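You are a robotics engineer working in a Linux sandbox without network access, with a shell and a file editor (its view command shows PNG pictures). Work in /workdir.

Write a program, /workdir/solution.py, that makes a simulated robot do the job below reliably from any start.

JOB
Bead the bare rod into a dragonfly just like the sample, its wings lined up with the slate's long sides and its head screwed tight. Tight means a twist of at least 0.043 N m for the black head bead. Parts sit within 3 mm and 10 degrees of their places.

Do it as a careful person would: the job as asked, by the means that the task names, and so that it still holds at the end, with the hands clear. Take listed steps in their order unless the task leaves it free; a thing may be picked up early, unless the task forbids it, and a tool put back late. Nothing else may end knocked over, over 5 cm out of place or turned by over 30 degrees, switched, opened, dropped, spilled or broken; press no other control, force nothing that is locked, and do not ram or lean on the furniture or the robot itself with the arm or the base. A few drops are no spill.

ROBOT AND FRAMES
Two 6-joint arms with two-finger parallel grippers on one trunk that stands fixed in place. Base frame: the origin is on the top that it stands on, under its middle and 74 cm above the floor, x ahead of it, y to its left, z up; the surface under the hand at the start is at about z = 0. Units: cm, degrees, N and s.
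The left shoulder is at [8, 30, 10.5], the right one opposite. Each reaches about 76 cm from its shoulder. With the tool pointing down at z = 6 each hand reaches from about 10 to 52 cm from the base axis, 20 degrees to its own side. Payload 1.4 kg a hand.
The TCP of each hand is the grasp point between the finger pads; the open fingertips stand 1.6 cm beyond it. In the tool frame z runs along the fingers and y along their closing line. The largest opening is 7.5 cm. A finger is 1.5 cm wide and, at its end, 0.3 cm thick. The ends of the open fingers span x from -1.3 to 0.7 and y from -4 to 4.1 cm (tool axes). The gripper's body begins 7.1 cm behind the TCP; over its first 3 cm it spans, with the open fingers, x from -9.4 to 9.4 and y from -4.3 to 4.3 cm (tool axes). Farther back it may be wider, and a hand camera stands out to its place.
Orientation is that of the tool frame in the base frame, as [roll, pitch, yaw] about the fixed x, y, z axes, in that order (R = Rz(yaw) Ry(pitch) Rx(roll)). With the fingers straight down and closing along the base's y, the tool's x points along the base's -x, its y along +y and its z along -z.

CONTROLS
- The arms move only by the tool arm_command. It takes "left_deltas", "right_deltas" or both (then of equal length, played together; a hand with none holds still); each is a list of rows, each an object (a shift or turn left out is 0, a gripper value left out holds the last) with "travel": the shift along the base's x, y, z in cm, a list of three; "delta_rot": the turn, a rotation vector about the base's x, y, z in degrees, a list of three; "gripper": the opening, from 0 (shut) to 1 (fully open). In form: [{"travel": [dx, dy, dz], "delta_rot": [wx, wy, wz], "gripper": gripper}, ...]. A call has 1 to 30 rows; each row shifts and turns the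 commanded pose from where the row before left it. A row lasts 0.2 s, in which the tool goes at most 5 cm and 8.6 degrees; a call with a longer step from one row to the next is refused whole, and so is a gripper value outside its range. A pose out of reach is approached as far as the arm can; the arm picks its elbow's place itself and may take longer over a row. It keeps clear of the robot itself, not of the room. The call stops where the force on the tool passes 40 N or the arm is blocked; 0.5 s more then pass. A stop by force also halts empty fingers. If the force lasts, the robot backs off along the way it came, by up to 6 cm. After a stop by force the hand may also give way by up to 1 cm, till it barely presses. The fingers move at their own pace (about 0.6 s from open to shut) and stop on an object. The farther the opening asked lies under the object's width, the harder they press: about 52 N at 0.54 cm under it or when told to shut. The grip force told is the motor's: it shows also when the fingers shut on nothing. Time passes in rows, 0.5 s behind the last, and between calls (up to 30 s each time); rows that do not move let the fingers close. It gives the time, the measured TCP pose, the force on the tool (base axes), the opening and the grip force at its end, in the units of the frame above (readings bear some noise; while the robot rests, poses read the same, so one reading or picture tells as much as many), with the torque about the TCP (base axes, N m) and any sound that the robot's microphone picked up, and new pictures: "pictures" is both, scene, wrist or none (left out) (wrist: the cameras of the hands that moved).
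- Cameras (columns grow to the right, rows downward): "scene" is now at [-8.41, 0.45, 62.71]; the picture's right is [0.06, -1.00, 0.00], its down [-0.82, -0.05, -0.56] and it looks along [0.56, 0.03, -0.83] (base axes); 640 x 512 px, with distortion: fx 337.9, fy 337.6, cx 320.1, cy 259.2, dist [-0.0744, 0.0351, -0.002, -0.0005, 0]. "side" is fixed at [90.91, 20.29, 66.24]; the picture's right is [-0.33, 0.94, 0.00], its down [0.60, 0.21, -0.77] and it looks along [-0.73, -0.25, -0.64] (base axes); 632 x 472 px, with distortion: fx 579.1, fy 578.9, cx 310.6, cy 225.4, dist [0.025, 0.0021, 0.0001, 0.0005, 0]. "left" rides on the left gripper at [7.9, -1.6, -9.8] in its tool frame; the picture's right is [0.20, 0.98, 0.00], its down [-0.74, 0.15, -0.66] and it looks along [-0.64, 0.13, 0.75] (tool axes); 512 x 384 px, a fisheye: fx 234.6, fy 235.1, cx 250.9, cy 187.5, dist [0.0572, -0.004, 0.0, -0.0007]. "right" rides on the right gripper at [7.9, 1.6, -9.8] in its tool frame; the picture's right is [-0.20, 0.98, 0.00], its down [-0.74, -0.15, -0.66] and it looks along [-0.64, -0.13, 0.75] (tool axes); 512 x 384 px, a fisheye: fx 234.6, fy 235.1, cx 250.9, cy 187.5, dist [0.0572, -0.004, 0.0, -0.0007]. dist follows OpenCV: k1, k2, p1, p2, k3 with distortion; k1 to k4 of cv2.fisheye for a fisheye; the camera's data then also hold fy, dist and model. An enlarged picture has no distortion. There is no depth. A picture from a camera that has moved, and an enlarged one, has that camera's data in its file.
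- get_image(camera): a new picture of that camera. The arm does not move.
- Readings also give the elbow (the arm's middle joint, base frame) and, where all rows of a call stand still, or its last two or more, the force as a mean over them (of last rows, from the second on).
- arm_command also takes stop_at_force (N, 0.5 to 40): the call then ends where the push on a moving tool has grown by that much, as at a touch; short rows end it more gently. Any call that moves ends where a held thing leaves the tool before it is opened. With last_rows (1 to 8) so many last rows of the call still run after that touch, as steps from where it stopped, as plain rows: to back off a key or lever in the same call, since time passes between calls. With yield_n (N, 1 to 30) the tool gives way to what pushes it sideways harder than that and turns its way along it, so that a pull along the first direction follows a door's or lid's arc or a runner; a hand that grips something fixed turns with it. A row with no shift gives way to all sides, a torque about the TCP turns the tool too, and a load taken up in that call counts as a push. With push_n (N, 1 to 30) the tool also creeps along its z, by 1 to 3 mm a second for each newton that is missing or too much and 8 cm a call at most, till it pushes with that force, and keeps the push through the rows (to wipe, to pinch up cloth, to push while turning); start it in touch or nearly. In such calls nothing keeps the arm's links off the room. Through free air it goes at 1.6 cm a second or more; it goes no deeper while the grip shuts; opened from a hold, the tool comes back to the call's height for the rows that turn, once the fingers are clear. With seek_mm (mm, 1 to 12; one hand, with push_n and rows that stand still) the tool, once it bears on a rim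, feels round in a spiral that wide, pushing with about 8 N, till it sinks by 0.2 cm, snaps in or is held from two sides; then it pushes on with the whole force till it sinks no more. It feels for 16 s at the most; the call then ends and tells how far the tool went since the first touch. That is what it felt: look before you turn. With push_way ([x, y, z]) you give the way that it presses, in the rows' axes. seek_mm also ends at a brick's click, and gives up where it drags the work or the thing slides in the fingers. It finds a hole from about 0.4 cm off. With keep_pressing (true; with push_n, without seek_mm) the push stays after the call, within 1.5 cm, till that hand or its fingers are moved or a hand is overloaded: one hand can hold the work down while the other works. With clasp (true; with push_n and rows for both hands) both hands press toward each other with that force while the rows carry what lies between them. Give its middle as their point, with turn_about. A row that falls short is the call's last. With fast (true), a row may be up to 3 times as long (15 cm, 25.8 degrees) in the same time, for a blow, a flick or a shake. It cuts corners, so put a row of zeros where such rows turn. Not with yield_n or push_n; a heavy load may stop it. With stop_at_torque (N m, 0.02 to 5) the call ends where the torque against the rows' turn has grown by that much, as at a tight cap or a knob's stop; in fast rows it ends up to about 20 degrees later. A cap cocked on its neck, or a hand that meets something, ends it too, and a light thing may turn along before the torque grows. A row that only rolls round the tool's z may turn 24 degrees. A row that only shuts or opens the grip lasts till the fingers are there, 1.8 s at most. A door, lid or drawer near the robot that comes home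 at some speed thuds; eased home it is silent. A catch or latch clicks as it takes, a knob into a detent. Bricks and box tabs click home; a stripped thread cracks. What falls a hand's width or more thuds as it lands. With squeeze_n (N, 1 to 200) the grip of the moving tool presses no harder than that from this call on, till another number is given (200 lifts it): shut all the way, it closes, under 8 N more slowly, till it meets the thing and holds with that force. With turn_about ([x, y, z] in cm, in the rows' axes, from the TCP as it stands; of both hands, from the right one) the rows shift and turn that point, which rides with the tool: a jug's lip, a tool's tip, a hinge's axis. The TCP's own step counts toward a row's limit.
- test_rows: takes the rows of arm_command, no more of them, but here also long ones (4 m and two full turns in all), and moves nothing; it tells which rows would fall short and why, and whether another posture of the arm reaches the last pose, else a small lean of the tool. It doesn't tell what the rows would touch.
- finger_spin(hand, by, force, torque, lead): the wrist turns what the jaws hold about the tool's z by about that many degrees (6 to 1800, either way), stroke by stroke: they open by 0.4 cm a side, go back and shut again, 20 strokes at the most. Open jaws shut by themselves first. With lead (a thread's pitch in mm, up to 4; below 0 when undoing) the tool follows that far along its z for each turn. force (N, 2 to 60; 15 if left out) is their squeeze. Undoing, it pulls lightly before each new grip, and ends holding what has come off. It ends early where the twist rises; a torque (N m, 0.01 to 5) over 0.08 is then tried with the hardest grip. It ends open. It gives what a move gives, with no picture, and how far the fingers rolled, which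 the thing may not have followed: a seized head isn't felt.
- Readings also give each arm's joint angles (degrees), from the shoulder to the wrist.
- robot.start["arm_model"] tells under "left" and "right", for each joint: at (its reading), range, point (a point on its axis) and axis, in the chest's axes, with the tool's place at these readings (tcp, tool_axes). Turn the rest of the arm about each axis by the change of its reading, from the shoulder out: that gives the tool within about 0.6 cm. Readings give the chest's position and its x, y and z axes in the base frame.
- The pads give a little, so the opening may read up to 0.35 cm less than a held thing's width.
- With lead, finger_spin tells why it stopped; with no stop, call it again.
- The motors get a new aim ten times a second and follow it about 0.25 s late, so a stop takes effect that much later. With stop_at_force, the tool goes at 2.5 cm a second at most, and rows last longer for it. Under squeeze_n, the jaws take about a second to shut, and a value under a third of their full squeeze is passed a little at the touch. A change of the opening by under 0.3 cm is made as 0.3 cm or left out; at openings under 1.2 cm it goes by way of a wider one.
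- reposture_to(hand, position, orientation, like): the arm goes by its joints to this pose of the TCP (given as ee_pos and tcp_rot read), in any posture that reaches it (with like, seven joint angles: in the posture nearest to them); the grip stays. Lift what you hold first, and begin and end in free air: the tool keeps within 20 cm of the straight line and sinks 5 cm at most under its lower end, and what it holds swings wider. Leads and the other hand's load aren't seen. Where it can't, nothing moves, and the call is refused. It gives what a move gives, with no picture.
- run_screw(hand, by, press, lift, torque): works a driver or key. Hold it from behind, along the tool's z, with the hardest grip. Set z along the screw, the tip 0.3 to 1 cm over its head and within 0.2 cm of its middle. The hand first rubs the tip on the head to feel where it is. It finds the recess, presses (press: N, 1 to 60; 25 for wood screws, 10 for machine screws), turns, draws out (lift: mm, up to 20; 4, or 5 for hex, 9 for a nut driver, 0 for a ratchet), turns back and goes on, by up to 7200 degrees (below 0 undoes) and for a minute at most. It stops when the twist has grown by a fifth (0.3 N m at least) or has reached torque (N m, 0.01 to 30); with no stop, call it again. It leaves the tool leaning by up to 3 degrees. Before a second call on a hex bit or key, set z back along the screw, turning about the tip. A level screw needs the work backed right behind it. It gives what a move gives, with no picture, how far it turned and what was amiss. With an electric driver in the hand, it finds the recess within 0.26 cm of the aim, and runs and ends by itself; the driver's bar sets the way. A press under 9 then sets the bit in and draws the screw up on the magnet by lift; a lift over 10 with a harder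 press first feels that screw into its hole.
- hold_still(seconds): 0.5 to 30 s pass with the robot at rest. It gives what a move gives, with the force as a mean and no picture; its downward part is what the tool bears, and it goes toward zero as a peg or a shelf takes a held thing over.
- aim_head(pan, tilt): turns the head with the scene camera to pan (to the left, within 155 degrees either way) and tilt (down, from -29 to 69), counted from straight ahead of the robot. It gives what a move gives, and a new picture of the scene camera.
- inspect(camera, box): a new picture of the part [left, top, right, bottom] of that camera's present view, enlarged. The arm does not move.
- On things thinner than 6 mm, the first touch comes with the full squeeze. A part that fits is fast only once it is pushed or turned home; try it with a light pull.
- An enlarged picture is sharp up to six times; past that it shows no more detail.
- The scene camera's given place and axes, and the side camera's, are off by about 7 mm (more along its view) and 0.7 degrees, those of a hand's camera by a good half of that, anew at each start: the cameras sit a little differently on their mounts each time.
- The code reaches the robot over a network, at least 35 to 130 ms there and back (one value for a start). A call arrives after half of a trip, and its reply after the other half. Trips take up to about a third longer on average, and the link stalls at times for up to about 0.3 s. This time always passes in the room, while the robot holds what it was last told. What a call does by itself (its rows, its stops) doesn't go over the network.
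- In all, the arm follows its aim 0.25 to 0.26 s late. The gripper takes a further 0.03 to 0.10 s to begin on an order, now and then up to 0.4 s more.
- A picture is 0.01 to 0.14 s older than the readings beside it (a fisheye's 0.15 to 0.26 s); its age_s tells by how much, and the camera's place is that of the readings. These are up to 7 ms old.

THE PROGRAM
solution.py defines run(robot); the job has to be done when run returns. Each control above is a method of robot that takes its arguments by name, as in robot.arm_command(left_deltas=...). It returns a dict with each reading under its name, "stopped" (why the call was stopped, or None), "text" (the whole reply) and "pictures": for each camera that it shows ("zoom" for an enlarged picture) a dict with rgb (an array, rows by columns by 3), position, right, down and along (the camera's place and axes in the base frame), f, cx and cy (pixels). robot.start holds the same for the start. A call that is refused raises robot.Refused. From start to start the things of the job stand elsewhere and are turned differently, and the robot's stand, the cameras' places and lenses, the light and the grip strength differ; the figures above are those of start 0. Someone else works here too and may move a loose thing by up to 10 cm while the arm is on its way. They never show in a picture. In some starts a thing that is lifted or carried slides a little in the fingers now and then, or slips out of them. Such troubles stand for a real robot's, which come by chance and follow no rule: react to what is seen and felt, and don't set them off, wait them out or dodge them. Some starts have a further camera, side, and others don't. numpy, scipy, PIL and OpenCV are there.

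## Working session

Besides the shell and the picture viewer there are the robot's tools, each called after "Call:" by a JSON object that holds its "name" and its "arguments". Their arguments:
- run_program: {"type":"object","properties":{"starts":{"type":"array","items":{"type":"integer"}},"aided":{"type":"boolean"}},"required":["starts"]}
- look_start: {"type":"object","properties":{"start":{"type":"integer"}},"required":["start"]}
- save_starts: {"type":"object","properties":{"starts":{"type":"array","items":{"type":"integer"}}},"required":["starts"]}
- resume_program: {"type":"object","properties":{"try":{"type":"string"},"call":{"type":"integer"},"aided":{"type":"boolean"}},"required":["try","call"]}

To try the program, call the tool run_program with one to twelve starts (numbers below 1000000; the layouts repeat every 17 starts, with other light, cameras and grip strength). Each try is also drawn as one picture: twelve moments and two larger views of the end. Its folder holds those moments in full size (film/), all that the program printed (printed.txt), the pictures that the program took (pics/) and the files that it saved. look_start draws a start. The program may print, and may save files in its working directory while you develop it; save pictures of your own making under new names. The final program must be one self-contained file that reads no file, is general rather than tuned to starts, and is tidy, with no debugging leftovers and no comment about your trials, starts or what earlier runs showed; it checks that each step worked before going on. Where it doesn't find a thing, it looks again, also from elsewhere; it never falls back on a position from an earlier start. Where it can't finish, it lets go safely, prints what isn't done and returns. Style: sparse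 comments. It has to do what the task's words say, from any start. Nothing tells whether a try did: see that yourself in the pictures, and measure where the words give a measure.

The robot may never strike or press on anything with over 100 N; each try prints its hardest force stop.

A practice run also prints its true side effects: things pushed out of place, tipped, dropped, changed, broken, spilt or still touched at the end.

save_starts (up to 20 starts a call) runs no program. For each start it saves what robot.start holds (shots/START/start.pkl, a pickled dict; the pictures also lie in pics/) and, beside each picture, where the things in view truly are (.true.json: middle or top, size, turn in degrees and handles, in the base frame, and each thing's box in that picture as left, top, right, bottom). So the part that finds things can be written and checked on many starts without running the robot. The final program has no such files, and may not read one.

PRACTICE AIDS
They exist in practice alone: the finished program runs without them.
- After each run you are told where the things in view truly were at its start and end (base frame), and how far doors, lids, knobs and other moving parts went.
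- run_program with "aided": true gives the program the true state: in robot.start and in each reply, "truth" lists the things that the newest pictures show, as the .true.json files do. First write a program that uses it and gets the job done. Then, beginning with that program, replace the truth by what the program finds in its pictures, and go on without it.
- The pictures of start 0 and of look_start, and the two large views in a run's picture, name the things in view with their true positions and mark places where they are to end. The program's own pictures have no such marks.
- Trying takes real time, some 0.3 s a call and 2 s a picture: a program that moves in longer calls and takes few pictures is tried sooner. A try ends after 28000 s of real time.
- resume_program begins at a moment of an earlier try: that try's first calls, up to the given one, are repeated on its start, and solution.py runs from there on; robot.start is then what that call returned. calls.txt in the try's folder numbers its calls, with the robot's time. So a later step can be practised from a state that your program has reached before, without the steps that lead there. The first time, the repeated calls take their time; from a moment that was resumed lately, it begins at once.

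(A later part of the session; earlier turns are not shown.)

Call:
{"name": "run_program", "arguments": {"starts": [53,54,64,66,67,51,63,59,55], "aided": true}}

```text
start 53: the program ran to its end; ended at 1926 s after 902 calls; force stops 0; side effects: none; picture: runs/033_start53/film.png
truly, at the start (base frame, cm): slate rod stand middle [37.5, 5.5, 9.5], turned 0.0 degrees; purple bead middle [56.3, 7.4, 1.8], turned -149.0 degrees; blue bead middle [17.8, 6.9, 1.7], turned -101.0 degrees; green bead middle [17.9, -5.0, 1.7], turned 30.0 degrees; blue bead middle [37.6, -0.7, 1.7], turned -18.0 degrees; green bead middle [53.2, -5.6, 1.7], turned 130.0 degrees; orange bead middle [52.7, 8.1, 1.7], turned -111.0 degrees; gold spacer bead middle [27.4, 3.3, 1.5], turned -46.0 degrees; pink wing pair middle [38.3, 13.8, 2.2], turned 10.0 degrees; large teal bead middle [25.6, -5.5, 1.8], turned 95.0 degrees; white wing pair middle [20.5, 16.0, 3.5], turned 0.0 degrees; gold spacer bead middle [71.3, 4.5, 0.5], turned -130.0 degrees; black head bead middle [46.4, -6.9, 2.0], turned 126.0 degrees; sample dragonfly middle [54.0, 15.5, 10.2], turned 0.0 degrees; cream bead board middle [37.5, 6.5, 1.5], turned 0.0 degrees; yellow bead middle [54.0, 4.0, 1.7], turned 0.0 degrees
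truly, at the end (base frame, cm): slate rod stand middle [37.5, 5.5, 9.5], turned 0.0 degrees; purple bead middle [37.5, 5.5, 3.6], turned -141.0 degrees; blue bead middle [37.5, 5.5, 5.1], turned -93.0 degrees; green bead middle [37.5, 5.5, 6.5], turned 22.0 degrees; blue bead middle [37.5, 5.5, 7.9], turned -30.0 degrees; green bead middle [37.5, 5.5, 9.3], turned 158.0 degrees; orange bead middle [37.5, 5.5, 10.6], turned -106.0 degrees; gold spacer bead middle [37.5, 5.5, 11.8], turned -51.0 degrees; pink wing pair middle [37.5, 5.5, 12.4], turned -4.0 degrees; large teal bead middle [37.5, 5.5, 14.3], turned 68.0 degrees; white wing pair middle [37.5, 5.5, 16.2], turned -2.0 degrees; gold spacer bead middle [37.5, 5.5, 16.8], turned -91.0 degrees; black head bead middle [37.5, 5.5, 18.4], turned 160.0 degrees; red bead middle [22.0, -1.5, 1.7], turned 0.0 degrees; cream bead board middle [37.5, 6.5, 1.5], turned 0.0 degrees; sample dragonfly middle [54.0, 15.5, 10.2], turned 0.0 degrees
Setback: the gold bead is not where it was.
Setback: the fingers have lost the gold bead.
The dragonfly is finished.
time [1926.0, 902] done 12

start 54: the program ran to its end; ended at 1606 s after 810 calls; force stops 0; side effects: none; picture: runs/033_start54/film.png
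truly, at the start (base frame, cm): slate rod stand middle [37.5, 5.5, 9.5], turned 0.0 degrees; purple bead middle [43.7, 18.4, 1.8], turned -24.0 degrees; blue bead middle [42.7, 14.4, 1.7], turned 86.0 degrees; green bead middle [33.4, -11.2, 0.7], turned 27.0 degrees; blue bead middle [13.0, -0.4, 1.7], turned -92.0 degrees; green bead middle [51.0, -2.8, 1.7], turned -74.0 degrees; orange bead middle [26.2, 9.2, 1.7], turned -17.0 degrees; gold spacer bead middle [33.8, 17.3, 1.5], turned 12.0 degrees; pink wing pair middle [21.7, 20.9, 1.7], turned -165.0 degrees; large teal bead middle [28.6, -12.3, 0.8], turned 150.0 degrees; white wing pair middle [20.5, 16.0, 3.5], turned 0.0 degrees; gold spacer bead middle [65.4, 3.2, 1.5], turned -44.0 degrees; black head bead middle [41.4, -4.2, 2.0], turned -11.0 degrees; sample dragonfly middle [54.0, 15.5, 10.2], turned 0.0 degrees; cream bead board middle [37.5, 6.5, 1.5], turned 0.0 degrees; yellow bead middle [54.0, 4.0, 1.7], turned 0.0 degrees
truly, at the end (base frame, cm): slate rod stand middle [37.5, 5.7, 9.5], turned -5.0 degrees; purple bead middle [37.5, 5.7, 3.6], turned -39.0 degrees; blue bead middle [37.5, 5.7, 7.9], turned 58.0 degrees; green bead middle [37.5, 5.7, 9.3], turned 21.0 degrees; blue bead middle [37.5, 5.7, 5.1], turned -154.0 degrees; green bead middle [37.5, 5.7, 6.5], turned -100.0 degrees; orange bead middle [37.5, 5.7, 10.6], turned -28.0 degrees; gold spacer bead middle [37.5, 5.7, 16.8], turned 4.0 degrees; pink wing pair middle [37.5, 5.7, 12.4], turned 172.0 degrees; large teal bead middle [37.5, 5.7, 14.3], turned 132.0 degrees; white wing pair middle [37.5, 5.7, 16.2], turned -8.0 degrees; gold spacer bead middle [37.5, 5.7, 11.8], turned -52.0 degrees; black head bead middle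 [37.5, 5.7, 18.4], turned -87.0 degrees; red bead middle [22.0, -1.5, 1.7], turned 0.0 degrees; cream bead board middle [37.5, 6.5, 1.5], turned 0.0 degrees; sample dragonfly middle [54.0, 15.5, 10.2], turned 0.0 degrees
Setback: the white wings is not where it was.
Setback: the fingers have lost the white wings.
Setback: the black head bead did not go on the rod.
The dragonfly is finished.
time [1606.4, 810] done 12

start 64: the program ran to its end; ended at 1526 s after 737 calls; force stops 0; side effects: none; picture: runs/033_start64/film.png
truly, at the start (base frame, cm): slate rod stand middle [38.6, 4.5, 9.5], turned 0.0 degrees; purple bead middle [59.6, 8.2, 1.8], turned 88.0 degrees; blue bead middle [42.7, 23.8, 0.7], turned -150.0 degrees; green bead middle [21.5, -12.0, 0.7], turned 63.0 degrees; blue bead middle [26.8, -5.4, 1.7], turned 42.0 degrees; green bead middle [62.1, 2.7, 1.7], turned -18.0 degrees; orange bead middle [28.2, 5.4, 1.7], turned -130.0 degrees; gold spacer bead middle [32.6, 18.5, 1.5], turned -175.0 degrees; pink wing pair middle [35.6, 12.1, 2.2], turned 168.0 degrees; large teal bead middle [36.0, -4.3, 1.8], turned -127.0 degrees; white wing pair middle [21.7, 15.1, 3.5], turned 0.0 degrees; gold spacer bead middle [30.8, -4.2, 1.5], turned -11.0 degrees; black head bead middle [40.7, -5.9, 2.0], turned 101.0 degrees; sample dragonfly middle [55.2, 14.3, 10.2], turned 0.0 degrees; cream bead board middle [38.6, 5.5, 1.5], turned 0.0 degrees; yellow bead middle [55.1, 2.8, 1.7], turned 0.0 degrees
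truly, at the end (base frame, cm): slate rod stand middle [38.7, 5.3, 9.5], turned -23.0 degrees; purple bead middle [38.8, 5.3, 3.6], turned 10.0 degrees; blue bead middle [38.7, 5.3, 7.9], turned -115.0 degrees; green bead middle [38.7, 5.3, 6.5], turned -19.0 degrees; blue bead middle [38.7, 5.3, 5.1], turned -9.0 degrees; green bead middle [38.7, 5.3, 9.3], turned -44.0 degrees; orange bead middle [38.7, 5.3, 10.6], turned -89.0 degrees; gold spacer bead middle [38.7, 5.3, 16.8], turned 158.0 degrees; pink wing pair middle [38.7, 5.3, 12.4], turned 157.0 degrees; large teal bead middle [38.7, 5.3, 14.3], turned -162.0 degrees; white wing pair middle [38.7, 5.3, 16.2], turned -19.0 degrees; gold spacer bead middle [38.7, 5.3, 11.8], turned -63.0 degrees; black head bead middle [38.7, 5.3, 18.4], turned 100.0 degrees; red bead middle [23.1, -2.4, 1.7], turned 0.0 degrees; cream bead board middle [38.6, 5.5, 1.5], turned 0.0 degrees; sample dragonfly middle [55.2, 14.4, 10.2], turned 0.0 degrees
Setback: the blue bead is not where it was.
Setback: the stand is not where it was.
The dragonfly is finished.
time [1525.4, 737] done 12

start 66: the program ran to its end; ended at 644 s after 393 calls; force stops 0; side effects: none; picture: runs/033_start66/film.png
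truly, at the start (base frame, cm): slate rod stand middle [37.5, 5.5, 9.5], turned 0.0 degrees; purple bead middle [45.9, 8.8, 1.8], turned -9.0 degrees; blue bead middle [41.3, 19.7, 1.7], turned 14.0 degrees; green bead middle [18.5, -1.2, 1.7], turned -66.0 degrees; blue bead middle [26.6, -9.7, 0.7], turned 91.0 degrees; green bead middle [56.6, -9.4, 0.7], turned 75.0 degrees; orange bead middle [42.3, 14.7, 1.7], turned 94.0 degrees; gold spacer bead middle [36.6, 21.9, 0.8], turned 179.0 degrees; pink wing pair middle [18.8, 21.3, 1.2], turned -179.0 degrees; large teal bead middle [15.0, -6.8, 1.8], turned 138.0 degrees; white wing pair middle [20.5, 16.0, 3.5], turned 0.0 degrees; gold spacer bead middle [66.3, 4.6, 1.5], turned 175.0 degrees; black head bead middle [34.5, -14.9, 1.0], turned -68.0 degrees; sample dragonfly middle [54.0, 15.5, 10.2], turned 0.0 degrees; cream bead board middle [37.5, 6.5, 1.5], turned 0.0 degrees; yellow bead middle [54.0, 4.0, 1.7], turned 0.0 degrees
truly, at the end (base frame, cm): slate rod stand middle [37.5, 5.5, 9.5], turned 0.0 degrees; purple bead middle [37.5, 5.5, 3.6], turned -7.0 degrees; blue bead middle [37.5, 5.6, 7.9], turned 0.0 degrees; green bead middle [37.6, 5.5, 6.5], turned -92.0 degrees; blue bead middle [37.5, 5.5, 5.1], turned 69.0 degrees; green bead middle [37.5, 5.5, 9.3], turned 31.0 degrees; orange bead middle [37.5, 5.5, 10.7], turned 88.0 degrees; gold spacer bead middle [36.8, 22.1, 0.8], turned 170.0 degrees; pink wing pair middle [18.8, 21.3, 1.2], turned -179.0 degrees; large teal bead middle [15.0, -6.8, 1.8], turned 138.0 degrees; white wing pair middle [20.5, 16.0, 3.5], turned 0.0 degrees; gold spacer bead middle [66.3, 4.6, 1.5], turned 175.0 degrees; black head bead middle [34.5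, -14.9, 1.0], turned -68.0 degrees; cream bead board middle [37.5, 6.5, 1.5], turned 0.0 degrees; red bead middle [22.0, -1.5, 1.7], turned 0.0 degrees; sample dragonfly middle [54.0, 15.5, 10.2], turned 0.0 degrees
Setback: the lie of the gold bead is not clear.
Setback: the lie of the gold bead is not clear.
Setback: the left arm was held up: stopped in row 4 (left hand): the held thing left the tool; the commanded pose is now the measured one.
Setback: the lie of the gold bead is not clear.
Setback: the lie of the gold bead is not clear.
Not done: the rod lacks the gold bead, pink wings, teal bead, white wings, gold bead, black head bead.
time [644.3, 393] done 6

start 67: the program ran to its end; ended at 1481 s after 736 calls; force stops 2, the hardest at 40 N; side effects: none; picture: runs/033_start67/film.png
truly, at the start (base frame, cm): slate rod stand middle [39.9, 6.1, 9.5], turned -3.0 degrees; purple bead middle [54.4, 9.1, 1.8], turned 5.0 degrees; blue bead middle [23.8, 7.7, 1.7], turned 54.0 degrees; green bead middle [23.2, -7.3, 0.7], turned 92.0 degrees; blue bead middle [14.1, 3.4, 1.7], turned 146.0 degrees; green bead middle [37.9, -1.2, 1.7], turned -42.0 degrees; orange bead middle [38.0, 13.4, 1.7], turned -20.0 degrees; gold spacer bead middle [48.3, 9.1, 1.5], turned 18.0 degrees; pink wing pair middle [30.7, 9.2, 2.2], turned 104.0 degrees; large teal bead middle [32.1, -3.9, 1.8], turned 69.0 degrees; white wing pair middle [23.5, 17.5, 3.5], turned -3.0 degrees; gold spacer bead middle [69.1, -1.7, 1.5], turned -39.0 degrees; black head bead middle [60.3, -8.0, 2.0], turned -163.0 degrees; sample dragonfly middle [56.9, 15.3, 10.2], turned -3.0 degrees; cream bead board middle [40.0, 7.1, 1.5], turned -3.0 degrees; yellow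 bead middle [56.3, 3.8, 1.7], turned -3.0 degrees
truly, at the end (base frame, cm): slate rod stand middle [39.9, 6.2, 9.5], turned -4.0 degrees; purple bead middle [39.9, 6.2, 3.6], turned -43.0 degrees; blue bead middle [39.9, 6.2, 7.9], turned 91.0 degrees; green bead middle [39.9, 6.2, 6.5], turned 36.0 degrees; blue bead middle [39.9, 6.2, 5.1], turned -165.0 degrees; green bead middle [39.9, 6.2, 9.3], turned -56.0 degrees; orange bead middle [39.9, 6.2, 10.6], turned -5.0 degrees; gold spacer bead middle [39.9, 6.2, 11.8], turned 15.0 degrees; pink wing pair middle [39.9, 6.2, 12.4], turned 174.0 degrees; large teal bead middle [39.9, 6.2, 14.3], turned 44.0 degrees; white wing pair middle [39.9, 6.2, 16.2], turned -6.0 degrees; gold spacer bead middle [39.9, 6.2, 16.8], turned -35.0 degrees; black head bead middle [39.9, 6.2, 18.4], turned -123.0 degrees; red bead middle [24.1, 0.0, 1.7], turned -3.0 degrees; cream bead board middle [40.0, 7.2, 1.5], turned -3.0 degrees
Setback: the right arm was held up: stopped in row 3 (right hand): the force on the tool passed its limit at 40 N (the readings are from after the stop); the commanded pose is now the measured one.
Setback: the right arm was held up: stopped in row 3 (right hand): the force on the tool passed its limit at 40 N (the readings are from after the stop); the commanded pose is now the measured one.
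The dragonfly is finished.
time [1481.2, 736] done 12

start 51: the program ran to its end; ended at 1213 s after 609 calls; force stops 0; side effects: none; picture: runs/033_start51/film.png
truly, at the start (base frame, cm): slate rod stand middle [37.5, 5.5, 9.5], turned 0.0 degrees; purple bead middle [34.8, 16.5, 1.8], turned -140.0 degrees; blue bead middle [30.2, 15.1, 1.7], turned 86.0 degrees; green bead middle [15.2, -8.9, 0.7], turned 28.0 degrees; blue bead middle [20.8, -9.1, 0.7], turned -78.0 degrees; green bead middle [30.1, -5.1, 1.7], turned 141.0 degrees; orange bead middle [28.3, 9.4, 1.7], turned -74.0 degrees; gold spacer bead middle [30.6, 23.4, 0.5], turned 61.0 degrees; pink wing pair middle [20.5, 10.5, 2.4], turned 0.0 degrees; large teal bead middle [11.3, 6.5, 1.8], turned 95.0 degrees; white wing pair middle [20.5, 16.0, 3.5], turned 0.0 degrees; gold spacer bead middle [57.0, -9.4, 0.5], turned -136.0 degrees; black head bead middle [49.8, -7.9, 2.0], turned 129.0 degrees; sample dragonfly middle [54.0, 15.5, 10.2], turned 0.0 degrees; cream bead board middle [37.5, 6.5, 1.5], turned 0.0 degrees; yellow bead middle [54.0, 4.0, 1.7], turned 0.0 degrees
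truly, at the end (base frame, cm): slate rod stand middle [37.5, 5.6, 9.5], turned -1.0 degrees; purple bead middle [37.5, 5.5, 3.6], turned -142.0 degrees; blue bead middle [37.5, 5.6, 7.9], turned 87.0 degrees; green bead middle [37.5, 5.6, 6.5], turned 92.0 degrees; blue bead middle [37.5, 5.6, 5.1], turned -133.0 degrees; green bead middle [37.5, 5.5, 9.3], turned 112.0 degrees; orange bead middle [37.5, 5.5, 10.6], turned -51.0 degrees; gold spacer bead middle [37.5, 5.5, 16.8], turned 45.0 degrees; pink wing pair middle [37.5, 5.5, 12.4], turned -1.0 degrees; large teal bead middle [37.5, 5.5, 14.3], turned 52.0 degrees; white wing pair middle [37.5, 5.5, 16.2], turned 0.0 degrees; gold spacer bead middle [37.5, 5.5, 11.8], turned -172.0 degrees; black head bead middle [37.5, 5.6, 18.4], turned 143.0 degrees; red bead middle [22.0, -1.5, 1.7], turned 0.0 degrees; cream bead board middle [37.5, 6.5, 1.5], turned 0.0 degrees; sample dragonfly middle [54.0, 15.5, 10.2], turned 0.0 degrees
The dragonfly is finished.
time [1212.5, 609] done 12

start 63: the program ran to its end; ended at 533 s after 352 calls; force stops 0; side effects: none; picture: runs/033_start63/film.png
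truly, at the start (base frame, cm): slate rod stand middle [39.9, 5.3, 9.5], turned 0.0 degrees; purple bead middle [46.9, 12.4, 1.8], turned -116.0 degrees; blue bead middle [36.4, 17.5, 1.7], turned -91.0 degrees; green bead middle [16.3, -5.1, 1.7], turned 14.0 degrees; blue bead middle [25.2, -8.0, 1.7], turned 63.0 degrees; green bead middle [53.6, -7.7, 1.7], turned -25.0 degrees; orange bead middle [31.1, 7.8, 1.7], turned 161.0 degrees; gold spacer bead middle [17.8, 1.5, 1.5], turned 118.0 degrees; pink wing pair middle [22.9, 10.3, 2.4], turned 0.0 degrees; large teal bead middle [37.0, -7.3, 1.8], turned -108.0 degrees; white wing pair middle [22.9, 15.8, 3.5], turned 0.0 degrees; gold spacer bead middle [57.8, -2.0, 1.5], turned -132.0 degrees; black head bead middle [41.9, -2.7, 2.0], turned 0.0 degrees; sample dragonfly middle [56.4, 15.2, 10.2], turned 0.0 degrees; cream bead board middle [39.9, 6.3, 1.5], turned 0.0 degrees; yellow bead middle [56.4, 3.7, 1.7], turned 0.0 degrees
truly, at the end (base frame, cm): slate rod stand middle [39.9, 5.3, 9.5], turned 0.0 degrees; purple bead middle [39.9, 5.3, 3.6], turned -134.0 degrees; blue bead middle [39.9, 5.3, 7.9], turned -92.0 degrees; green bead middle [39.9, 5.2, 6.5], turned -22.0 degrees; blue bead middle [39.9, 5.3, 5.1], turned 37.0 degrees; green bead middle [39.9, 5.3, 9.3], turned -29.0 degrees; orange bead middle [39.9, 5.3, 10.6], turned -161.0 degrees; gold spacer bead middle [39.9, 5.3, 11.8], turned 171.0 degrees; pink wing pair middle [39.9, 5.3, 12.4], turned -55.0 degrees; large teal bead middle [37.0, -7.3, 1.8], turned -108.0 degrees; white wing pair middle [22.9, 15.8, 3.5], turned 0.0 degrees; gold spacer bead middle [57.8, -2.0, 1.5], turned -132.0 degrees; black head bead middle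 [41.9, -2.7, 2.0], turned 0.0 degrees; red bead middle [24.4, -1.7, 1.7], turned 0.0 degrees; cream bead board middle [39.9, 6.3, 1.5], turned 0.0 degrees; sample dragonfly middle [56.4, 15.2, 10.2], turned 0.0 degrees
Setback: the pink wings are out of reach.
Setback: the pink wings are out of reach.
Setback: the pink wings are out of reach.
Setback: the pink wings are out of reach.
Setback: the pink wings are out of reach.
Not done: the rod lacks the teal bead, white wings, gold bead, black head bead.
time [524.8, 352] done 8

start 59: the program ran to its end; ended at 1533 s after 719 calls; force stops 0; side effects: none; picture: runs/033_start59/film.png
truly, at the start (base frame, cm): slate rod stand middle [37.5, 5.5, 9.5], turned 0.0 degrees; purple bead middle [57.1, 4.2, 1.8], turned -143.0 degrees; blue bead middle [20.2, 2.3, 1.7], turned -113.0 degrees; green bead middle [14.1, -2.0, 1.7], turned -82.0 degrees; blue bead middle [31.1, -4.8, 1.7], turned 133.0 degrees; green bead middle [47.4, -3.8, 1.7], turned 31.0 degrees; orange bead middle [48.2, 8.1, 1.7], turned 5.0 degrees; gold spacer bead middle [32.1, 16.7, 1.5], turned 67.0 degrees; pink wing pair middle [38.7, 21.1, 1.7], turned 127.0 degrees; large teal bead middle [15.8, -7.3, 1.8], turned -92.0 degrees; white wing pair middle [20.5, 16.0, 3.5], turned 0.0 degrees; gold spacer bead middle [37.6, -6.1, 1.5], turned 100.0 degrees; black head bead middle [54.4, -4.1, 2.0], turned 156.0 degrees; sample dragonfly middle [54.0, 15.5, 10.2], turned 0.0 degrees; cream bead board middle [37.5, 6.5, 1.5], turned 0.0 degrees; yellow bead middle [54.0, 4.0, 1.7], turned 0.0 degrees
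truly, at the end (base frame, cm): slate rod stand middle [37.4, 5.6, 9.5], turned -2.0 degrees; purple bead middle [37.5, 5.5, 3.6], turned -143.0 degrees; blue bead middle [37.5, 5.6, 5.1], turned -34.0 degrees; green bead middle [37.4, 5.5, 6.5], turned -117.0 degrees; blue bead middle [37.5, 5.5, 7.9], turned 112.0 degrees; green bead middle [37.5, 5.5, 9.3], turned 17.0 degrees; orange bead middle [37.4, 5.5, 10.6], turned -24.0 degrees; gold spacer bead middle [37.5, 5.6, 16.8], turned 66.0 degrees; pink wing pair middle [37.5, 5.6, 12.4], turned 178.0 degrees; large teal bead middle [37.5, 5.6, 14.3], turned -49.0 degrees; white wing pair middle [37.5, 5.6, 16.2], turned 0.0 degrees; gold spacer bead middle [37.5, 5.5, 11.8], turned 84.0 degrees; black head bead middle [37.4, 5.6, 18.4], turned -173.0 degrees; red bead middle [22.0, -1.5, 1.7], turned 0.0 degrees; cream bead board middle [37.5, 6.5, 1.5], turned 0.0 degrees; sample dragonfly middle [54.0, 15.5, 10.2], turned 0.0 degrees
The dragonfly is finished.
time [1532.4, 719] done 12

start 55: the program ran to its end; ended at 1499 s after 748 calls; force stops 1, the hardest at 40 N; side effects: none; picture: runs/033_start55/film.png
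truly, at the start (base frame, cm): slate rod stand middle [42.2, 4.5, 9.5], turned 2.0 degrees; purple bead middle [61.8, 5.0, 1.8], turned 117.0 degrees; blue bead middle [47.5, 17.1, 1.7], turned 76.0 degrees; green bead middle [23.2, -8.2, 1.7], turned 167.0 degrees; blue bead middle [15.3, 14.6, 1.7], turned -75.0 degrees; green bead middle [63.1, 0.1, 1.7], turned -98.0 degrees; orange bead middle [32.1, 22.7, 0.7], turned 14.0 degrees; gold spacer bead middle [34.2, 2.5, 1.5], turned -126.0 degrees; pink wing pair middle [22.4, 6.8, 2.2], turned 20.0 degrees; large teal bead middle [42.2, -6.9, 1.8], turned 155.0 degrees; white wing pair middle [24.8, 14.4, 3.5], turned 2.0 degrees; gold spacer bead middle [48.9, -11.5, 0.5], turned -136.0 degrees; black head bead middle [52.8, -3.0, 2.0], turned -123.0 degrees; sample dragonfly middle [58.3, 15.1, 10.2], turned 2.0 degrees; cream bead board middle [42.2, 5.5, 1.5], turned 2.0 degrees; red bead middle [27.0, -3.1, 1.7], turned 2.0 degrees
truly, at the end (base frame, cm): slate rod stand middle [42.3, 4.5, 9.5], turned 2.0 degrees; purple bead middle [42.3, 4.6, 3.6], turned 115.0 degrees; blue bead middle [42.3, 4.5, 7.9], turned 70.0 degrees; green bead middle [42.3, 4.5, 6.5], turned 119.0 degrees; blue bead middle [42.2, 4.6, 5.1], turned -100.0 degrees; green bead middle [42.3, 4.5, 9.3], turned -111.0 degrees; orange bead middle [42.3, 4.5, 10.6], turned 6.0 degrees; gold spacer bead middle [42.3, 4.5, 11.8], turned -146.0 degrees; pink wing pair middle [42.3, 4.5, 12.4], turned 2.0 degrees; large teal bead middle [42.3, 4.5, 14.3], turned 144.0 degrees; white wing pair middle [42.3, 4.5, 16.2], turned 3.0 degrees; gold spacer bead middle [42.3, 4.5, 16.8], turned -132.0 degrees; black head bead middle [42.3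, 4.5, 18.4], turned -96.0 degrees; red bead middle [27.0, -3.0, 1.7], turned 2.0 degrees; cream bead board middle [42.2, 5.5, 1.5], turned 2.0 degrees
Setback: the right arm was held up: stopped in row 4 (right hand): the force on the tool passed its limit at 40 N (the readings are from after the stop); the commanded pose is now the measured one.
Setback: the right arm was held up: out of reach.
The dragonfly is finished.
time [1498.5, 748] done 12
```

```bash
cd /workdir; echo ==66; grep -E "gold" runs/033_start66/log.txt | grep -E "choose_grasp|examine|close_in|look_at_load" | cut -c1-260 | head -40; echo ==63; grep -A60 "SAVED 7" runs/033_start63/log.txt | cut -c1-240 | head -45
```

```text
==66
385#250 choose_grasp  gold[65.94  4.49  1.55]z[ 0. -0.  1.]x-0s1.12 -> G(0.9 l gold az-12 t44 sl0 w3.5) 
385#250 choose_grasp  gold[36.45 21.88  0.49]z[-0.01  1.   -0.  ]x1s0.80 -> G(11.3 l gold az-89 t44 sl0 w3.5) 
391#253 examine L gold[36.45 21.88  0.49]z[-0.01  1.   -0.  ]x1s0.80 -> [36.43 22.36  0.65]z[-0.78  0.62  0.07]x45 TRUE gold [36.6, 21.9, 0.8] y179.0 t90 | gold [66.3, 4.6, 1.5] y175.0 t0
391#253 choose_grasp  gold[65.94  4.49  1.55]z[ 0. -0.  1.]x-0s1.12 -> G(0.9 l gold az-12 t44 sl0 w3.5) 
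391#253 choose_grasp  gold[36.45 21.88  0.9 ]z[-0.78  0.62 -0.  ]x52s0.80 -> G(23.0 r gold az72 t35 sl0 w2.6) 
403#257 examine R gold[36.45 21.88  0.9 ]z[-0.78  0.62 -0.  ]x52s0.80 -> [36.04 21.74  1.25]z[0.82 0.56 0.11]x-44 TRUE gold [36.6, 21.9, 0.8] y179.0 t90 | gold [66.3, 4.6, 1.5] y175.0 t0
403#257 choose_grasp  gold[65.94  4.49  1.55]z[ 0. -0.  1.]x-0s1.12 -> G(0.9 l gold az-12 t44 sl0 w3.5) 
403#257 choose_grasp  gold[36.45 21.88  0.9 ]z[-0.83 -0.56  0.  ]x-56s0.80 -> G(21.4 l gold az-76 t44 sl0 w3.5) 
417#261 examine L gold[36.45 21.88  0.9 ]z[-0.83 -0.56  0.  ]x-56s0.80 -> [36.34 22.2   0.7 ]z[-0.83  0.56 -0.04]x60 TRUE gold [36.6, 21.9, 0.8] y179.0 t90 | gold [66.3, 4.6, 1.5] y175.0 t0
417#261 choose_grasp  gold[65.94  4.49  1.55]z[ 0. -0.  1.]x-0s1.12 -> G(0.9 l gold az-12 t44 sl0 w3.5) 
417#261 choose_grasp  gold[36.45 21.88  0.9 ]z[-0.83  0.56  0.  ]x56s0.80 -> G(22.3 r gold az76 t35 sl0 w3.5) 
431#265 examine R gold[36.45 21.88  0.9 ]z[-0.83  0.56  0.  ]x56s0.80 -> [36.12 21.74  1.35]z[0.79 0.59 0.16]x-37 TRUE gold [36.6, 21.9, 0.8] y179.0 t90 | gold [66.3, 4.6, 1.5] y175.0 t0
440#279 choose_grasp  gold[65.94  4.6   1.55]z[ 0. -0.  1.]x-0s1.14 -> G(0.4 l gold az-17 t44 sl0 w3.5) 
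440#279 choose_grasp  gold[36.46 21.97  0.49]z[-0.01  1.   -0.  ]x0s0.81 -> G(11.3 l gold az-90 t44 sl0 w3.5) 
454#282 examine L gold[36.46 21.97  0.49]z[-0.01  1.   -0.  ]x0s0.81 -> [36.39 22.28  0.63]z[-0.78  0.63  0.05]x47 TRUE gold [36.6, 21.9, 0.8] y179.0 t90 | gold [66.3, 4.6, 1.5] y175.0 t0
454#282 choose_grasp  gold[65.94  4.6   1.55]z[ 0. -0.  1.]x-0s1.14 -> G(0.4 l gold az-17 t44 sl0 w3.5) 
454#282 choose_grasp  gold[36.46 21.97  0.9 ]z[-0.78  0.63 -0.  ]x51s0.81 -> G(24.8 l gold az71 t12 sl0 w3.5) 
465#286 examine L gold[36.46 21.97  0.9 ]z[-0.78  0.63 -0.  ]x51s0.81 -> [36.02 21.42  0.61]z[ 0.05  1.   -0.03]x-3 TRUE gold [36.6, 21.9, 0.8] y179.0 t90 | gold [66.3, 4.6, 1.5] y175.0 t0
465#286 choose_grasp  gold[65.94  4.6   1.55]z[ 0. -0.  1.]x-0s1.14 -> G(0.4 l gold az-17 t44 sl0 w3.5) 
465#286 choose_grasp  gold[36.46 21.97  0.9 ]z[0.05 1.   0.  ]x-3s0.81 -> G(11.5 l gold az-93 t44 sl0 w3.5) 
476#290 examine L gold[36.46 21.97  0.9 ]z[0.05 1.   0.  ]x-3s0.81 -> [36.37 22.35  0.7 ]z[-0.75  0.62  0.22]x30 TRUE gold [36.6, 21.9, 0.8] y179.0 t90 | gold [66.3, 4.6, 1.5] y175.0 t0
476#290 choose_grasp  gold[65.94  4.6   1.55]z[ 0. -0.  1.]x-0s1.14 -> G(0.4 l gold az-17 t44 sl0 w3.5) 
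476#290 choose_grasp  gold[36.46 21.97  0.9 ]z[-0.77  0.63 -0.  ]x51s0.81 -> G(24.9 l gold az71 t22 sl0 w2.6) 
488#294 examine L gold[36.46 21.97  0.9 ]z[-0.77  0.63 -0.  ]x51s0.81 -> [36.11 21.27  0.74]z[ 0.79  0.56 -0.24]x-77 TRUE gold [36.6, 21.9, 0.8] y179.0 t90 | gold [66.3, 4.6, 1.5] y175.0 t0
495#308 choose_grasp  gold[65.95  4.59  1.55]z[0. 0. 1.]x0s1.13 -> G(0.9 l gold az-20 t44 sl0 w3.5) 
495#308 choose_grasp  gold[36.46 21.95  0.49]z[-0.01  1.   -0.  ]x0s0.81 -> G(11.8 l gold az-90 t40 sl0 w3.5) 
510#311 examine L gold[36.46 21.95  0.49]z[-0.01  1.   -0.  ]x0s0.81 -> [36.35 22.24  0.7 ]z[-0.79  0.6   0.15]x38 TRUE gold [36.6, 21.9, 0.8] y179.0 t90 | gold [66.3, 4.6, 1.5] y175.0 t0
510#311 choose_grasp  gold[65.95  4.59  1.55]z[0. 0. 1.]x0s1.13 -> G(0.9 l gold az-20 t44 sl0 w3.5) 
510#311 choose_grasp  gold[36.46 21.95  0.9 ]z[-0.8  0.6 -0. ]x53s0.81 -> G(23.5 l gold az-107 t35 sl0 w3.5) 
514#314 examine L gold[36.46 21.95  0.9 ]z[-0.8  0.6 -0. ]x53s0.81 -> [36.45 22.21  0.76]z[0.78 0.59 0.21]x-32 TRUE gold [36.6, 21.9, 0.8] y179.0 t90 | gold [66.3, 4.6, 1.5] y175.0 t0
514#314 choose_grasp  gold[65.95  4.59  1.55]z[0. 0. 1.]x0s1.13 -> G(0.9 l gold az-20 t44 sl0 w3.5) 
514#314 choose_grasp  gold[36.46 21.95  0.9 ]z[-0.8 -0.6  0. ]x-53s0.81 -> G(21.3 l gold az-73 t44 sl0 w3.5) 
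520#317 examine L gold[36.46 21.95  0.9 ]z[-0.8 -0.6  0. ]x-53s0.81 -> [36.36 22.18  0.68]z[-0.83  0.56 -0.04]x59 TRUE gold [36.6, 21.9, 0.8] y179.0 t90 | gold [66.3, 4.6, 1.5] y175.0 t0
520#317 choose_grasp  gold[65.95  4.59  1.55]z[0. 0. 1.]x0s1.13 -> G(0.9 l gold az-20 t44 sl0 w3.5) 
520#317 choose_grasp  gold[36.46 21.95  0.9 ]z[-0.83  0.56  0.  ]x56s0.81 -> G(23.9 l gold az76 t22 sl0 w3.5) 
531#321 examine L gold[36.46 21.95  0.9 ]z[-0.83  0.56  0.  ]x56s0.81 -> [36.1  21.27  0.76]z[-0.76  0.64 -0.12]x61 TRUE gold [36.6, 21.9, 0.8] y179.0 t90 | gold [66.3, 4.6, 1.5] y175.0 t0
556#337 close_in L gold [36.1  21.27  0.76]z[-0.76  0.65  0.  ]x50 [-0.06 -0.24  1.28]z[ 0.09  0.36 -0.93]x-104 -> [36.1  21.27  0.76]z[-0.76  0.65  0.  ]x50 corner [36.15 21.08  0.64] miss [0.12 0.1  0.34] err [-0.2 -0.1 -0.2  2.2 -1.   1.9  0.5  0.4 -0.6]
569#354 choose_grasp  gold[65.94  4.57  1.55]z[ 0. -0.  1.]x0s1.13 -> G(3.1 l gold az-14 t47 sl0 w2.6) 
569#354 choose_grasp  gold[36.67 22.14  0.47]z[0.11 0.99 0.  ]x-6s0.93 -> G(11.8 l gold az-96 t44 sl0 w3.5) 
584#357 examine L gold[36.67 22.14  0.47]z[0.11 0.99 0.  ]x-6s0.93 -> [36.56 22.39  0.62]z[-0.62  0.78  0.03]x37 TRUE gold [36.8, 22.1, 0.8] y170.0 t90 | gold [66.3, 4.6, 1.5] y175.0 t0
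==63
438#263 SAVED 7
438#263 add_part  -> None None
438#263 choose_grasp  pink[23.19 11.06  2.84]z[0. 0. 1.]x-0s1.31 -> G(2.9 l pink az-0 t35 sl0 w3.2) 
442#266 examine L pink[23.19 11.06  2.84]z[0. 0. 1.]x-0s1.31 -> [22.91 10.66  2.91]z[-0.01  0.03  1.  ]x-0 TRUE pink [22.9, 10.3, 2.4] y0.0 t0
450#270 sink l 0.84 b-0.15 got 1.24 r25 sink_to
452#271 sink l -0.40 b-0.30 got -0.37 r25 sink_to
452#272 close_in L pink [22.91 10.66  2.91]z[ 0. -0.  1.]x-0 [-0.53  0.    1.34]z[ 0.57 -0.   -0.82]x180 -> [23.14 10.68  2.76]z[ 0. -0.  1.]x-0 corner [22.75 10.83  2.35] miss [ 0.03  0.17 -0.19] err [ 0.6 -0.3 -0.6  4.4  2.4 -0.5  1.7  0.
459#276 look_at_load L -> None pink[0.15 0.   1.49]z[-0.57  0.01 -0.82]x176s1.00 w1.43
466#279 look_at_load L -> None pink[0.15 0.   1.49]z[-0.57  0.01 -0.82]x176s1.00 w1.43
466#280 find_tip  R -> True [ 0.08 -0.06 -0.16]
466#281 find_tip  L -> True [-0.66 -0.08 -0.91]
469#284 measure_gap  L -> [-1.03  0.16  0.43] ax[0. 0.] TRUE slate [39.9, 5.3, 9.5] y0.0 t0 | pink [38.8, 5.4, 18.5] y-1.0 t1
479#288 measure_gap  L -> [-0.2   0.06  0.56] ax[-0.01  0.01] TRUE slate [39.9, 5.3, 9.5] y0.0 t0 | pink [39.7, 5.3, 18.6] y-2.0 t1
481#289 sink l 1.36 b0.00 got 1.42 r41 slide_on
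481#290 slide_on  L 0.56 -> True 
486#293 shows_threaded  R -> True TRUE slate [39.9, 5.3, 9.5] y0.0 t0 | pink [39.9, 5.3, 12.4] y-55.0 t0 | white [22.9, 15.8, 3.5] y0.0 t0
486#293 SAVED 8
486#293 add_part  -> None None
495#296 wing_errors  -> pink -54.00 [39.91  5.99  2.8 ]z[0. 0. 1.]x-0TRUE slate [39.9, 5.3, 9.5] y0.0 t0 | pink [39.9, 5.3, 12.4] y-55.0 t0 | white [22.9, 15.8, 3.5] y0.0 t0
495#296 comb  pink -54.00 0 !! the pink wings are out of reach
497#309 survey [40.02  7.    1.  ]z[0. 0. 1.]x-0 [39.87  5.97  2.8 ]z[0. 0. 1.]x-0 ['pu', 'bl', 'gr', 'bl', 'gr', 'or', 'go', 'pi', 'te', 'wh', 'go', 'he'] yellow[56.5  4.5  1.7]t0s1.2 red[24.6 -1.   1.6]t0s1.2 gold[57.9 -1.2  1.5]t0s1.2 te
497#310 wing_errors  -> pink -54.00 [39.85  5.96  2.8 ]z[0. 0. 1.]x-0TRUE slate [39.9, 5.3, 9.5] y0.0 t0 | pink [39.9, 5.3, 12.4] y-55.0 t0 | white [22.9, 15.8, 3.5] y0.0 t0
497#310 comb  pink -54.00 0 !! the pink wings are out of reach
507#323 survey [40.03  7.01  1.  ]z[0. 0. 1.]x-0 [39.89  5.98  2.8 ]z[0. 0. 1.]x-0 ['pu', 'bl', 'gr', 'bl', 'gr', 'or', 'go', 'pi', 'te', 'wh', 'go', 'he'] yellow[56.6  4.5  1.7]t0s1.2 red[24.6 -1.   1.6]t0s1.2 gold[57.9 -1.2  1.5]t0s1.2 te
507#324 wing_errors  -> pink -54.00 [39.86  5.97  2.8 ]z[0. 0. 1.]x-0TRUE slate [39.9, 5.3, 9.5] y0.0 t0 | pink [39.9, 5.3, 12.4] y-55.0 t0 | white [22.9, 15.8, 3.5] y0.0 t0
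507#324 comb  pink -54.00 0 !! the pink wings are out of reach
516#337 survey [40.02  6.99  1.  ]z[0. 0. 1.]x-0 [39.87  5.95  2.8 ]z[0. 0. 1.]x-0 ['pu', 'bl', 'gr', 'bl', 'gr', 'or', 'go', 'pi', 'te', 'wh', 'go', 'he'] yellow[56.5  4.5  1.7]t0s1.2 red[24.6 -1.   1.6]t0s1.2 gold[57.9 -1.3  1.5]t0s1.2 te
516#338 wing_errors  -> pink -54.00 [39.84  5.95  2.8 ]z[0. 0. 1.]x-0TRUE slate [39.9, 5.3, 9.5] y0.0 t0 | pink [39.9, 5.3, 12.4] y-55.0 t0 | white [22.9, 15.8, 3.5] y0.0 t0
516#338 comb  pink -54.00 0 !! the pink wings are out of reach
525#351 survey [40.02  6.99  1.  ]z[0. 0. 1.]x-0 [39.89  5.96  2.8 ]z[0. 0. 1.]x-0 ['pu', 'bl', 'gr', 'bl', 'gr', 'or', 'go', 'pi', 'te', 'wh', 'go', 'he'] yellow[56.6  4.5  1.7]t0s1.2 red[24.6 -1.   1.6]t0s1.2 gold[57.9 -1.3  1.5]t0s1.2 te
525#352 wing_errors  -> pink -54.00 [39.86  5.96  2.8 ]z[0. 0. 1.]x-0TRUE slate [39.9, 5.3, 9.5] y0.0 t0 | pink [39.9, 5.3, 12.4] y-55.0 t0 | white [22.9, 15.8, 3.5] y0.0 t0
525#352 comb  pink -54.00 0 !! the pink wings are out of reach
525#352 end
```

```bash
cd /workdir && echo ==64; grep -A400 "SAVED 11" runs/033_start64/log.txt | grep -vE "sink|find_tip" | sed -E 's/TRUE//; s/\[([0-9.]+), ([0-9.]+), ([0-9.]+)\]/\1,\2,\3/g; s/ t0//g' | cut -c1-250 | awk 'NR<22 || NR%6==0 || !/stroke/' | head -60
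```

```text
==64
898#495 SAVED 11
898#495 add_part  -> None None
898#495 choose_grasp  head[40.6  -6.34  2.21]z[-0. -0.  1.]x0s1.06 -> G(0.3 r head az35 t40 sl0 w3.9) 
902#498 examine R head[40.6  -6.34  2.21]z[-0. -0.  1.]x0s1.06 -> [41.07 -6.35  1.75]z[-0.   -0.01  1.  ]x3  black [40.7, -5.9, 2.0] y101.0
917#506 close_in R head [41.07 -6.35  1.75]z[0. 0. 1.]x3 [-0.52 -0.36  1.14]z[ 0.53  0.37 -0.77]x-145 -> [41.13 -6.28  1.65]z[0. 0. 1.]x3 corner [40.82 -6.5   1.21] miss [-0.14 -0.07 -0.  ] err [-0.1  0.3 -0.2 -0.5  0.8 -1.2 -0.2 -0.3 -0.4]
924#510 look_at_load R -> None head[ 0.09 -0.03  1.53]z[-0.65  0.01 -0.76]x-141s1.00 w2.05
932#513 look_at_load R -> None head[ 0.12 -0.03  1.53]z[-0.65  0.01 -0.76]x-141s1.00 w2.05
935#518 measure_gap  R -> [ 0.06 -0.03  1.43] ax[-0. -0.]  slate 38.6,4.4,9.5 y0.0 | black 38.6,4.4,20.4 y123.0
940#521 measure_gap  R -> [-0.09 -0.07  0.57] ax[-0.01 -0.01]  slate 38.6,4.4,9.5 y0.0 | black 38.5,4.4,19.6 y124.0 t1
942#523 slide_on  R 0.57 -> True 
948#527 shows_threaded  L -> True  slate 38.6,4.5,9.5 y0.0 | pink 38.6,4.4,12.4 y179.0 | white 38.6,4.5,16.2 y2.0 | black 38.6,4.5,18.8 y100.0
948#527 SAVED 12
948#527 add_part  -> None None
980#536 hold_slate  R [37.9   0.5   4.11]z[ 0.71  0.43 -0.56]x150 -> None [ 1.24 -0.93 -0.03] [-0.2  0.6  5.3]
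1017#552 stroke 3 90 -> True [38.91  4.04 18.74] ph8.8 T92 f[-0.2  0.6  5.3]  slate 38.6,4.5,9.5 y0.0 | pink 38.6,4.4,12.4 y179.0 | white 38.6,4.5,16.2 y2.0 | black 38.6,4.5,18.8 y10.0
1031#557 stroke 3 90 -> True [38.94  4.07 18.71] ph3.5 T184 f[-0.2  0.6  5.3]  slate 38.6,4.5,9.5 y0.0 | pink 38.6,4.4,12.4 y179.0 | white 38.6,4.5,16.2 y2.0 | black 38.6,4.5,18.8 y-77.0
1045#562 stroke 3 90 -> True [38.82  3.93 18.72] ph11.7 T277 f[-0.2  0.6  5.3]  slate 38.6,4.5,9.5 y0.0 | pink 38.6,4.4,12.4 y179.0 | white 38.6,4.5,16.2 y2.0 | black 38.6,4.5,18.8 y-166.0
1068#569 stroke 3 90 -> True [38.89  3.97 18.67] ph2.6 T368 f[-0.2  0.6  5.3]  slate 38.6,4.5,9.5 y0.0 | pink 38.6,4.4,12.4 y179.0 | white 38.6,4.5,16.2 y2.0 | black 38.6,4.5,18.8 y102.0
1092#576 stroke 3 90 -> True [38.86  4.02 18.66] ph11.2 T459 f[-0.2  0.6  5.3]  slate 38.6,4.5,9.5 y0.0 | pink 38.6,4.4,12.4 y179.0 | white 38.6,4.5,16.2 y2.0 | black 38.6,4.5,18.8 y13.0
1106#581 stroke 3 90 -> True [38.84  3.96 18.62] ph3.9 T550 f[-0.2  0.6  5.3]  slate 38.6,4.5,9.5 y0.0 | pink 38.6,4.4,12.4 y179.0 | white 38.6,4.5,16.2 y2.0 | black 38.6,4.5,18.7 y-76.0
1120#586 stroke 3 90 -> True [38.91  4.08 18.61] ph13.9 T641 f[-0.2  0.6  5.3]  slate 38.6,4.5,9.5 y0.0 | pink 38.6,4.4,12.4 y179.0 | white 38.6,4.4,16.2 y2.0 | black 38.6,4.5,18.7 y-165.0
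1163#601 stroke 3 90 -> True [38.92  4.02 18.53] ph3.6 T919 f[-0.2  0.6  5.3]  slate 38.6,4.5,9.5 y0.0 | pink 38.6,4.4,12.4 y179.0 | white 38.6,4.4,16.2 y2.0 | black 38.6,4.5,18.7 y-77.0
1262#634 stroke 3 90 -> True [38.95  4.08 18.47] ph5.0 T1470 f[-0.2  0.6  5.3]  slate 38.6,4.5,9.5 y0.0 | pink 38.6,4.4,12.4 y179.0 | white 38.6,4.4,16.2 y2.0 | black 38.6,4.5,18.6 y104.0
1365#668 stroke 3 90 -> True [38.93  4.05 18.36] ph4.4 T2020 f[-0.2  0.6  5.3]  slate 38.6,4.5,9.5 y0.0 | pink 38.6,4.5,12.4 y179.0 | white 38.6,4.4,16.2 y2.0 | black 38.6,4.5,18.5 y-76.0
1469#703 stroke 3 90 -> False [39.02  4.88 18.24] ph0.2 T2514 f[-0.2  0.6  5.3]  slate 38.7,5.3,9.5 y-23.0 | pink 38.7,5.3,12.4 y157.0 | white 38.7,5.3,16.2 y-19.0 | black 38.7,5.3,18.4 y100.0
1506#718 SAVED 12
1506#718 screw_tight  -> None None
1514#721 wing_errors  !! the stand is not where it was
1518#735 survey [38.79  4.92  1.  ]z[0. 0. 1.]x-1 [38.77  4.74  2.8 ]z[0. 0. 1.]x-24 ['pu', 'bl', 'gr', 'bl', 'gr', 'or', 'go', 'pi', 'te', 'wh', 'go', 'he'] red[23.2 -2.9  1.6]t0s1.2 yellow[55.3  2.2  1.7]t0s1.2 pink[22.7 -2.8  2.7]t0s0.6
1525#737 wing_errors  -> pink 0.00 white 4.00 [38.76  4.72  2.8 ]z[0. 0. 1.]x-24 slate 38.7,5.3,9.5 y-23.0 | pink 38.7,5.3,12.4 y157.0 | white 38.7,5.3,16.2 y-19.0
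1525#737 end
```

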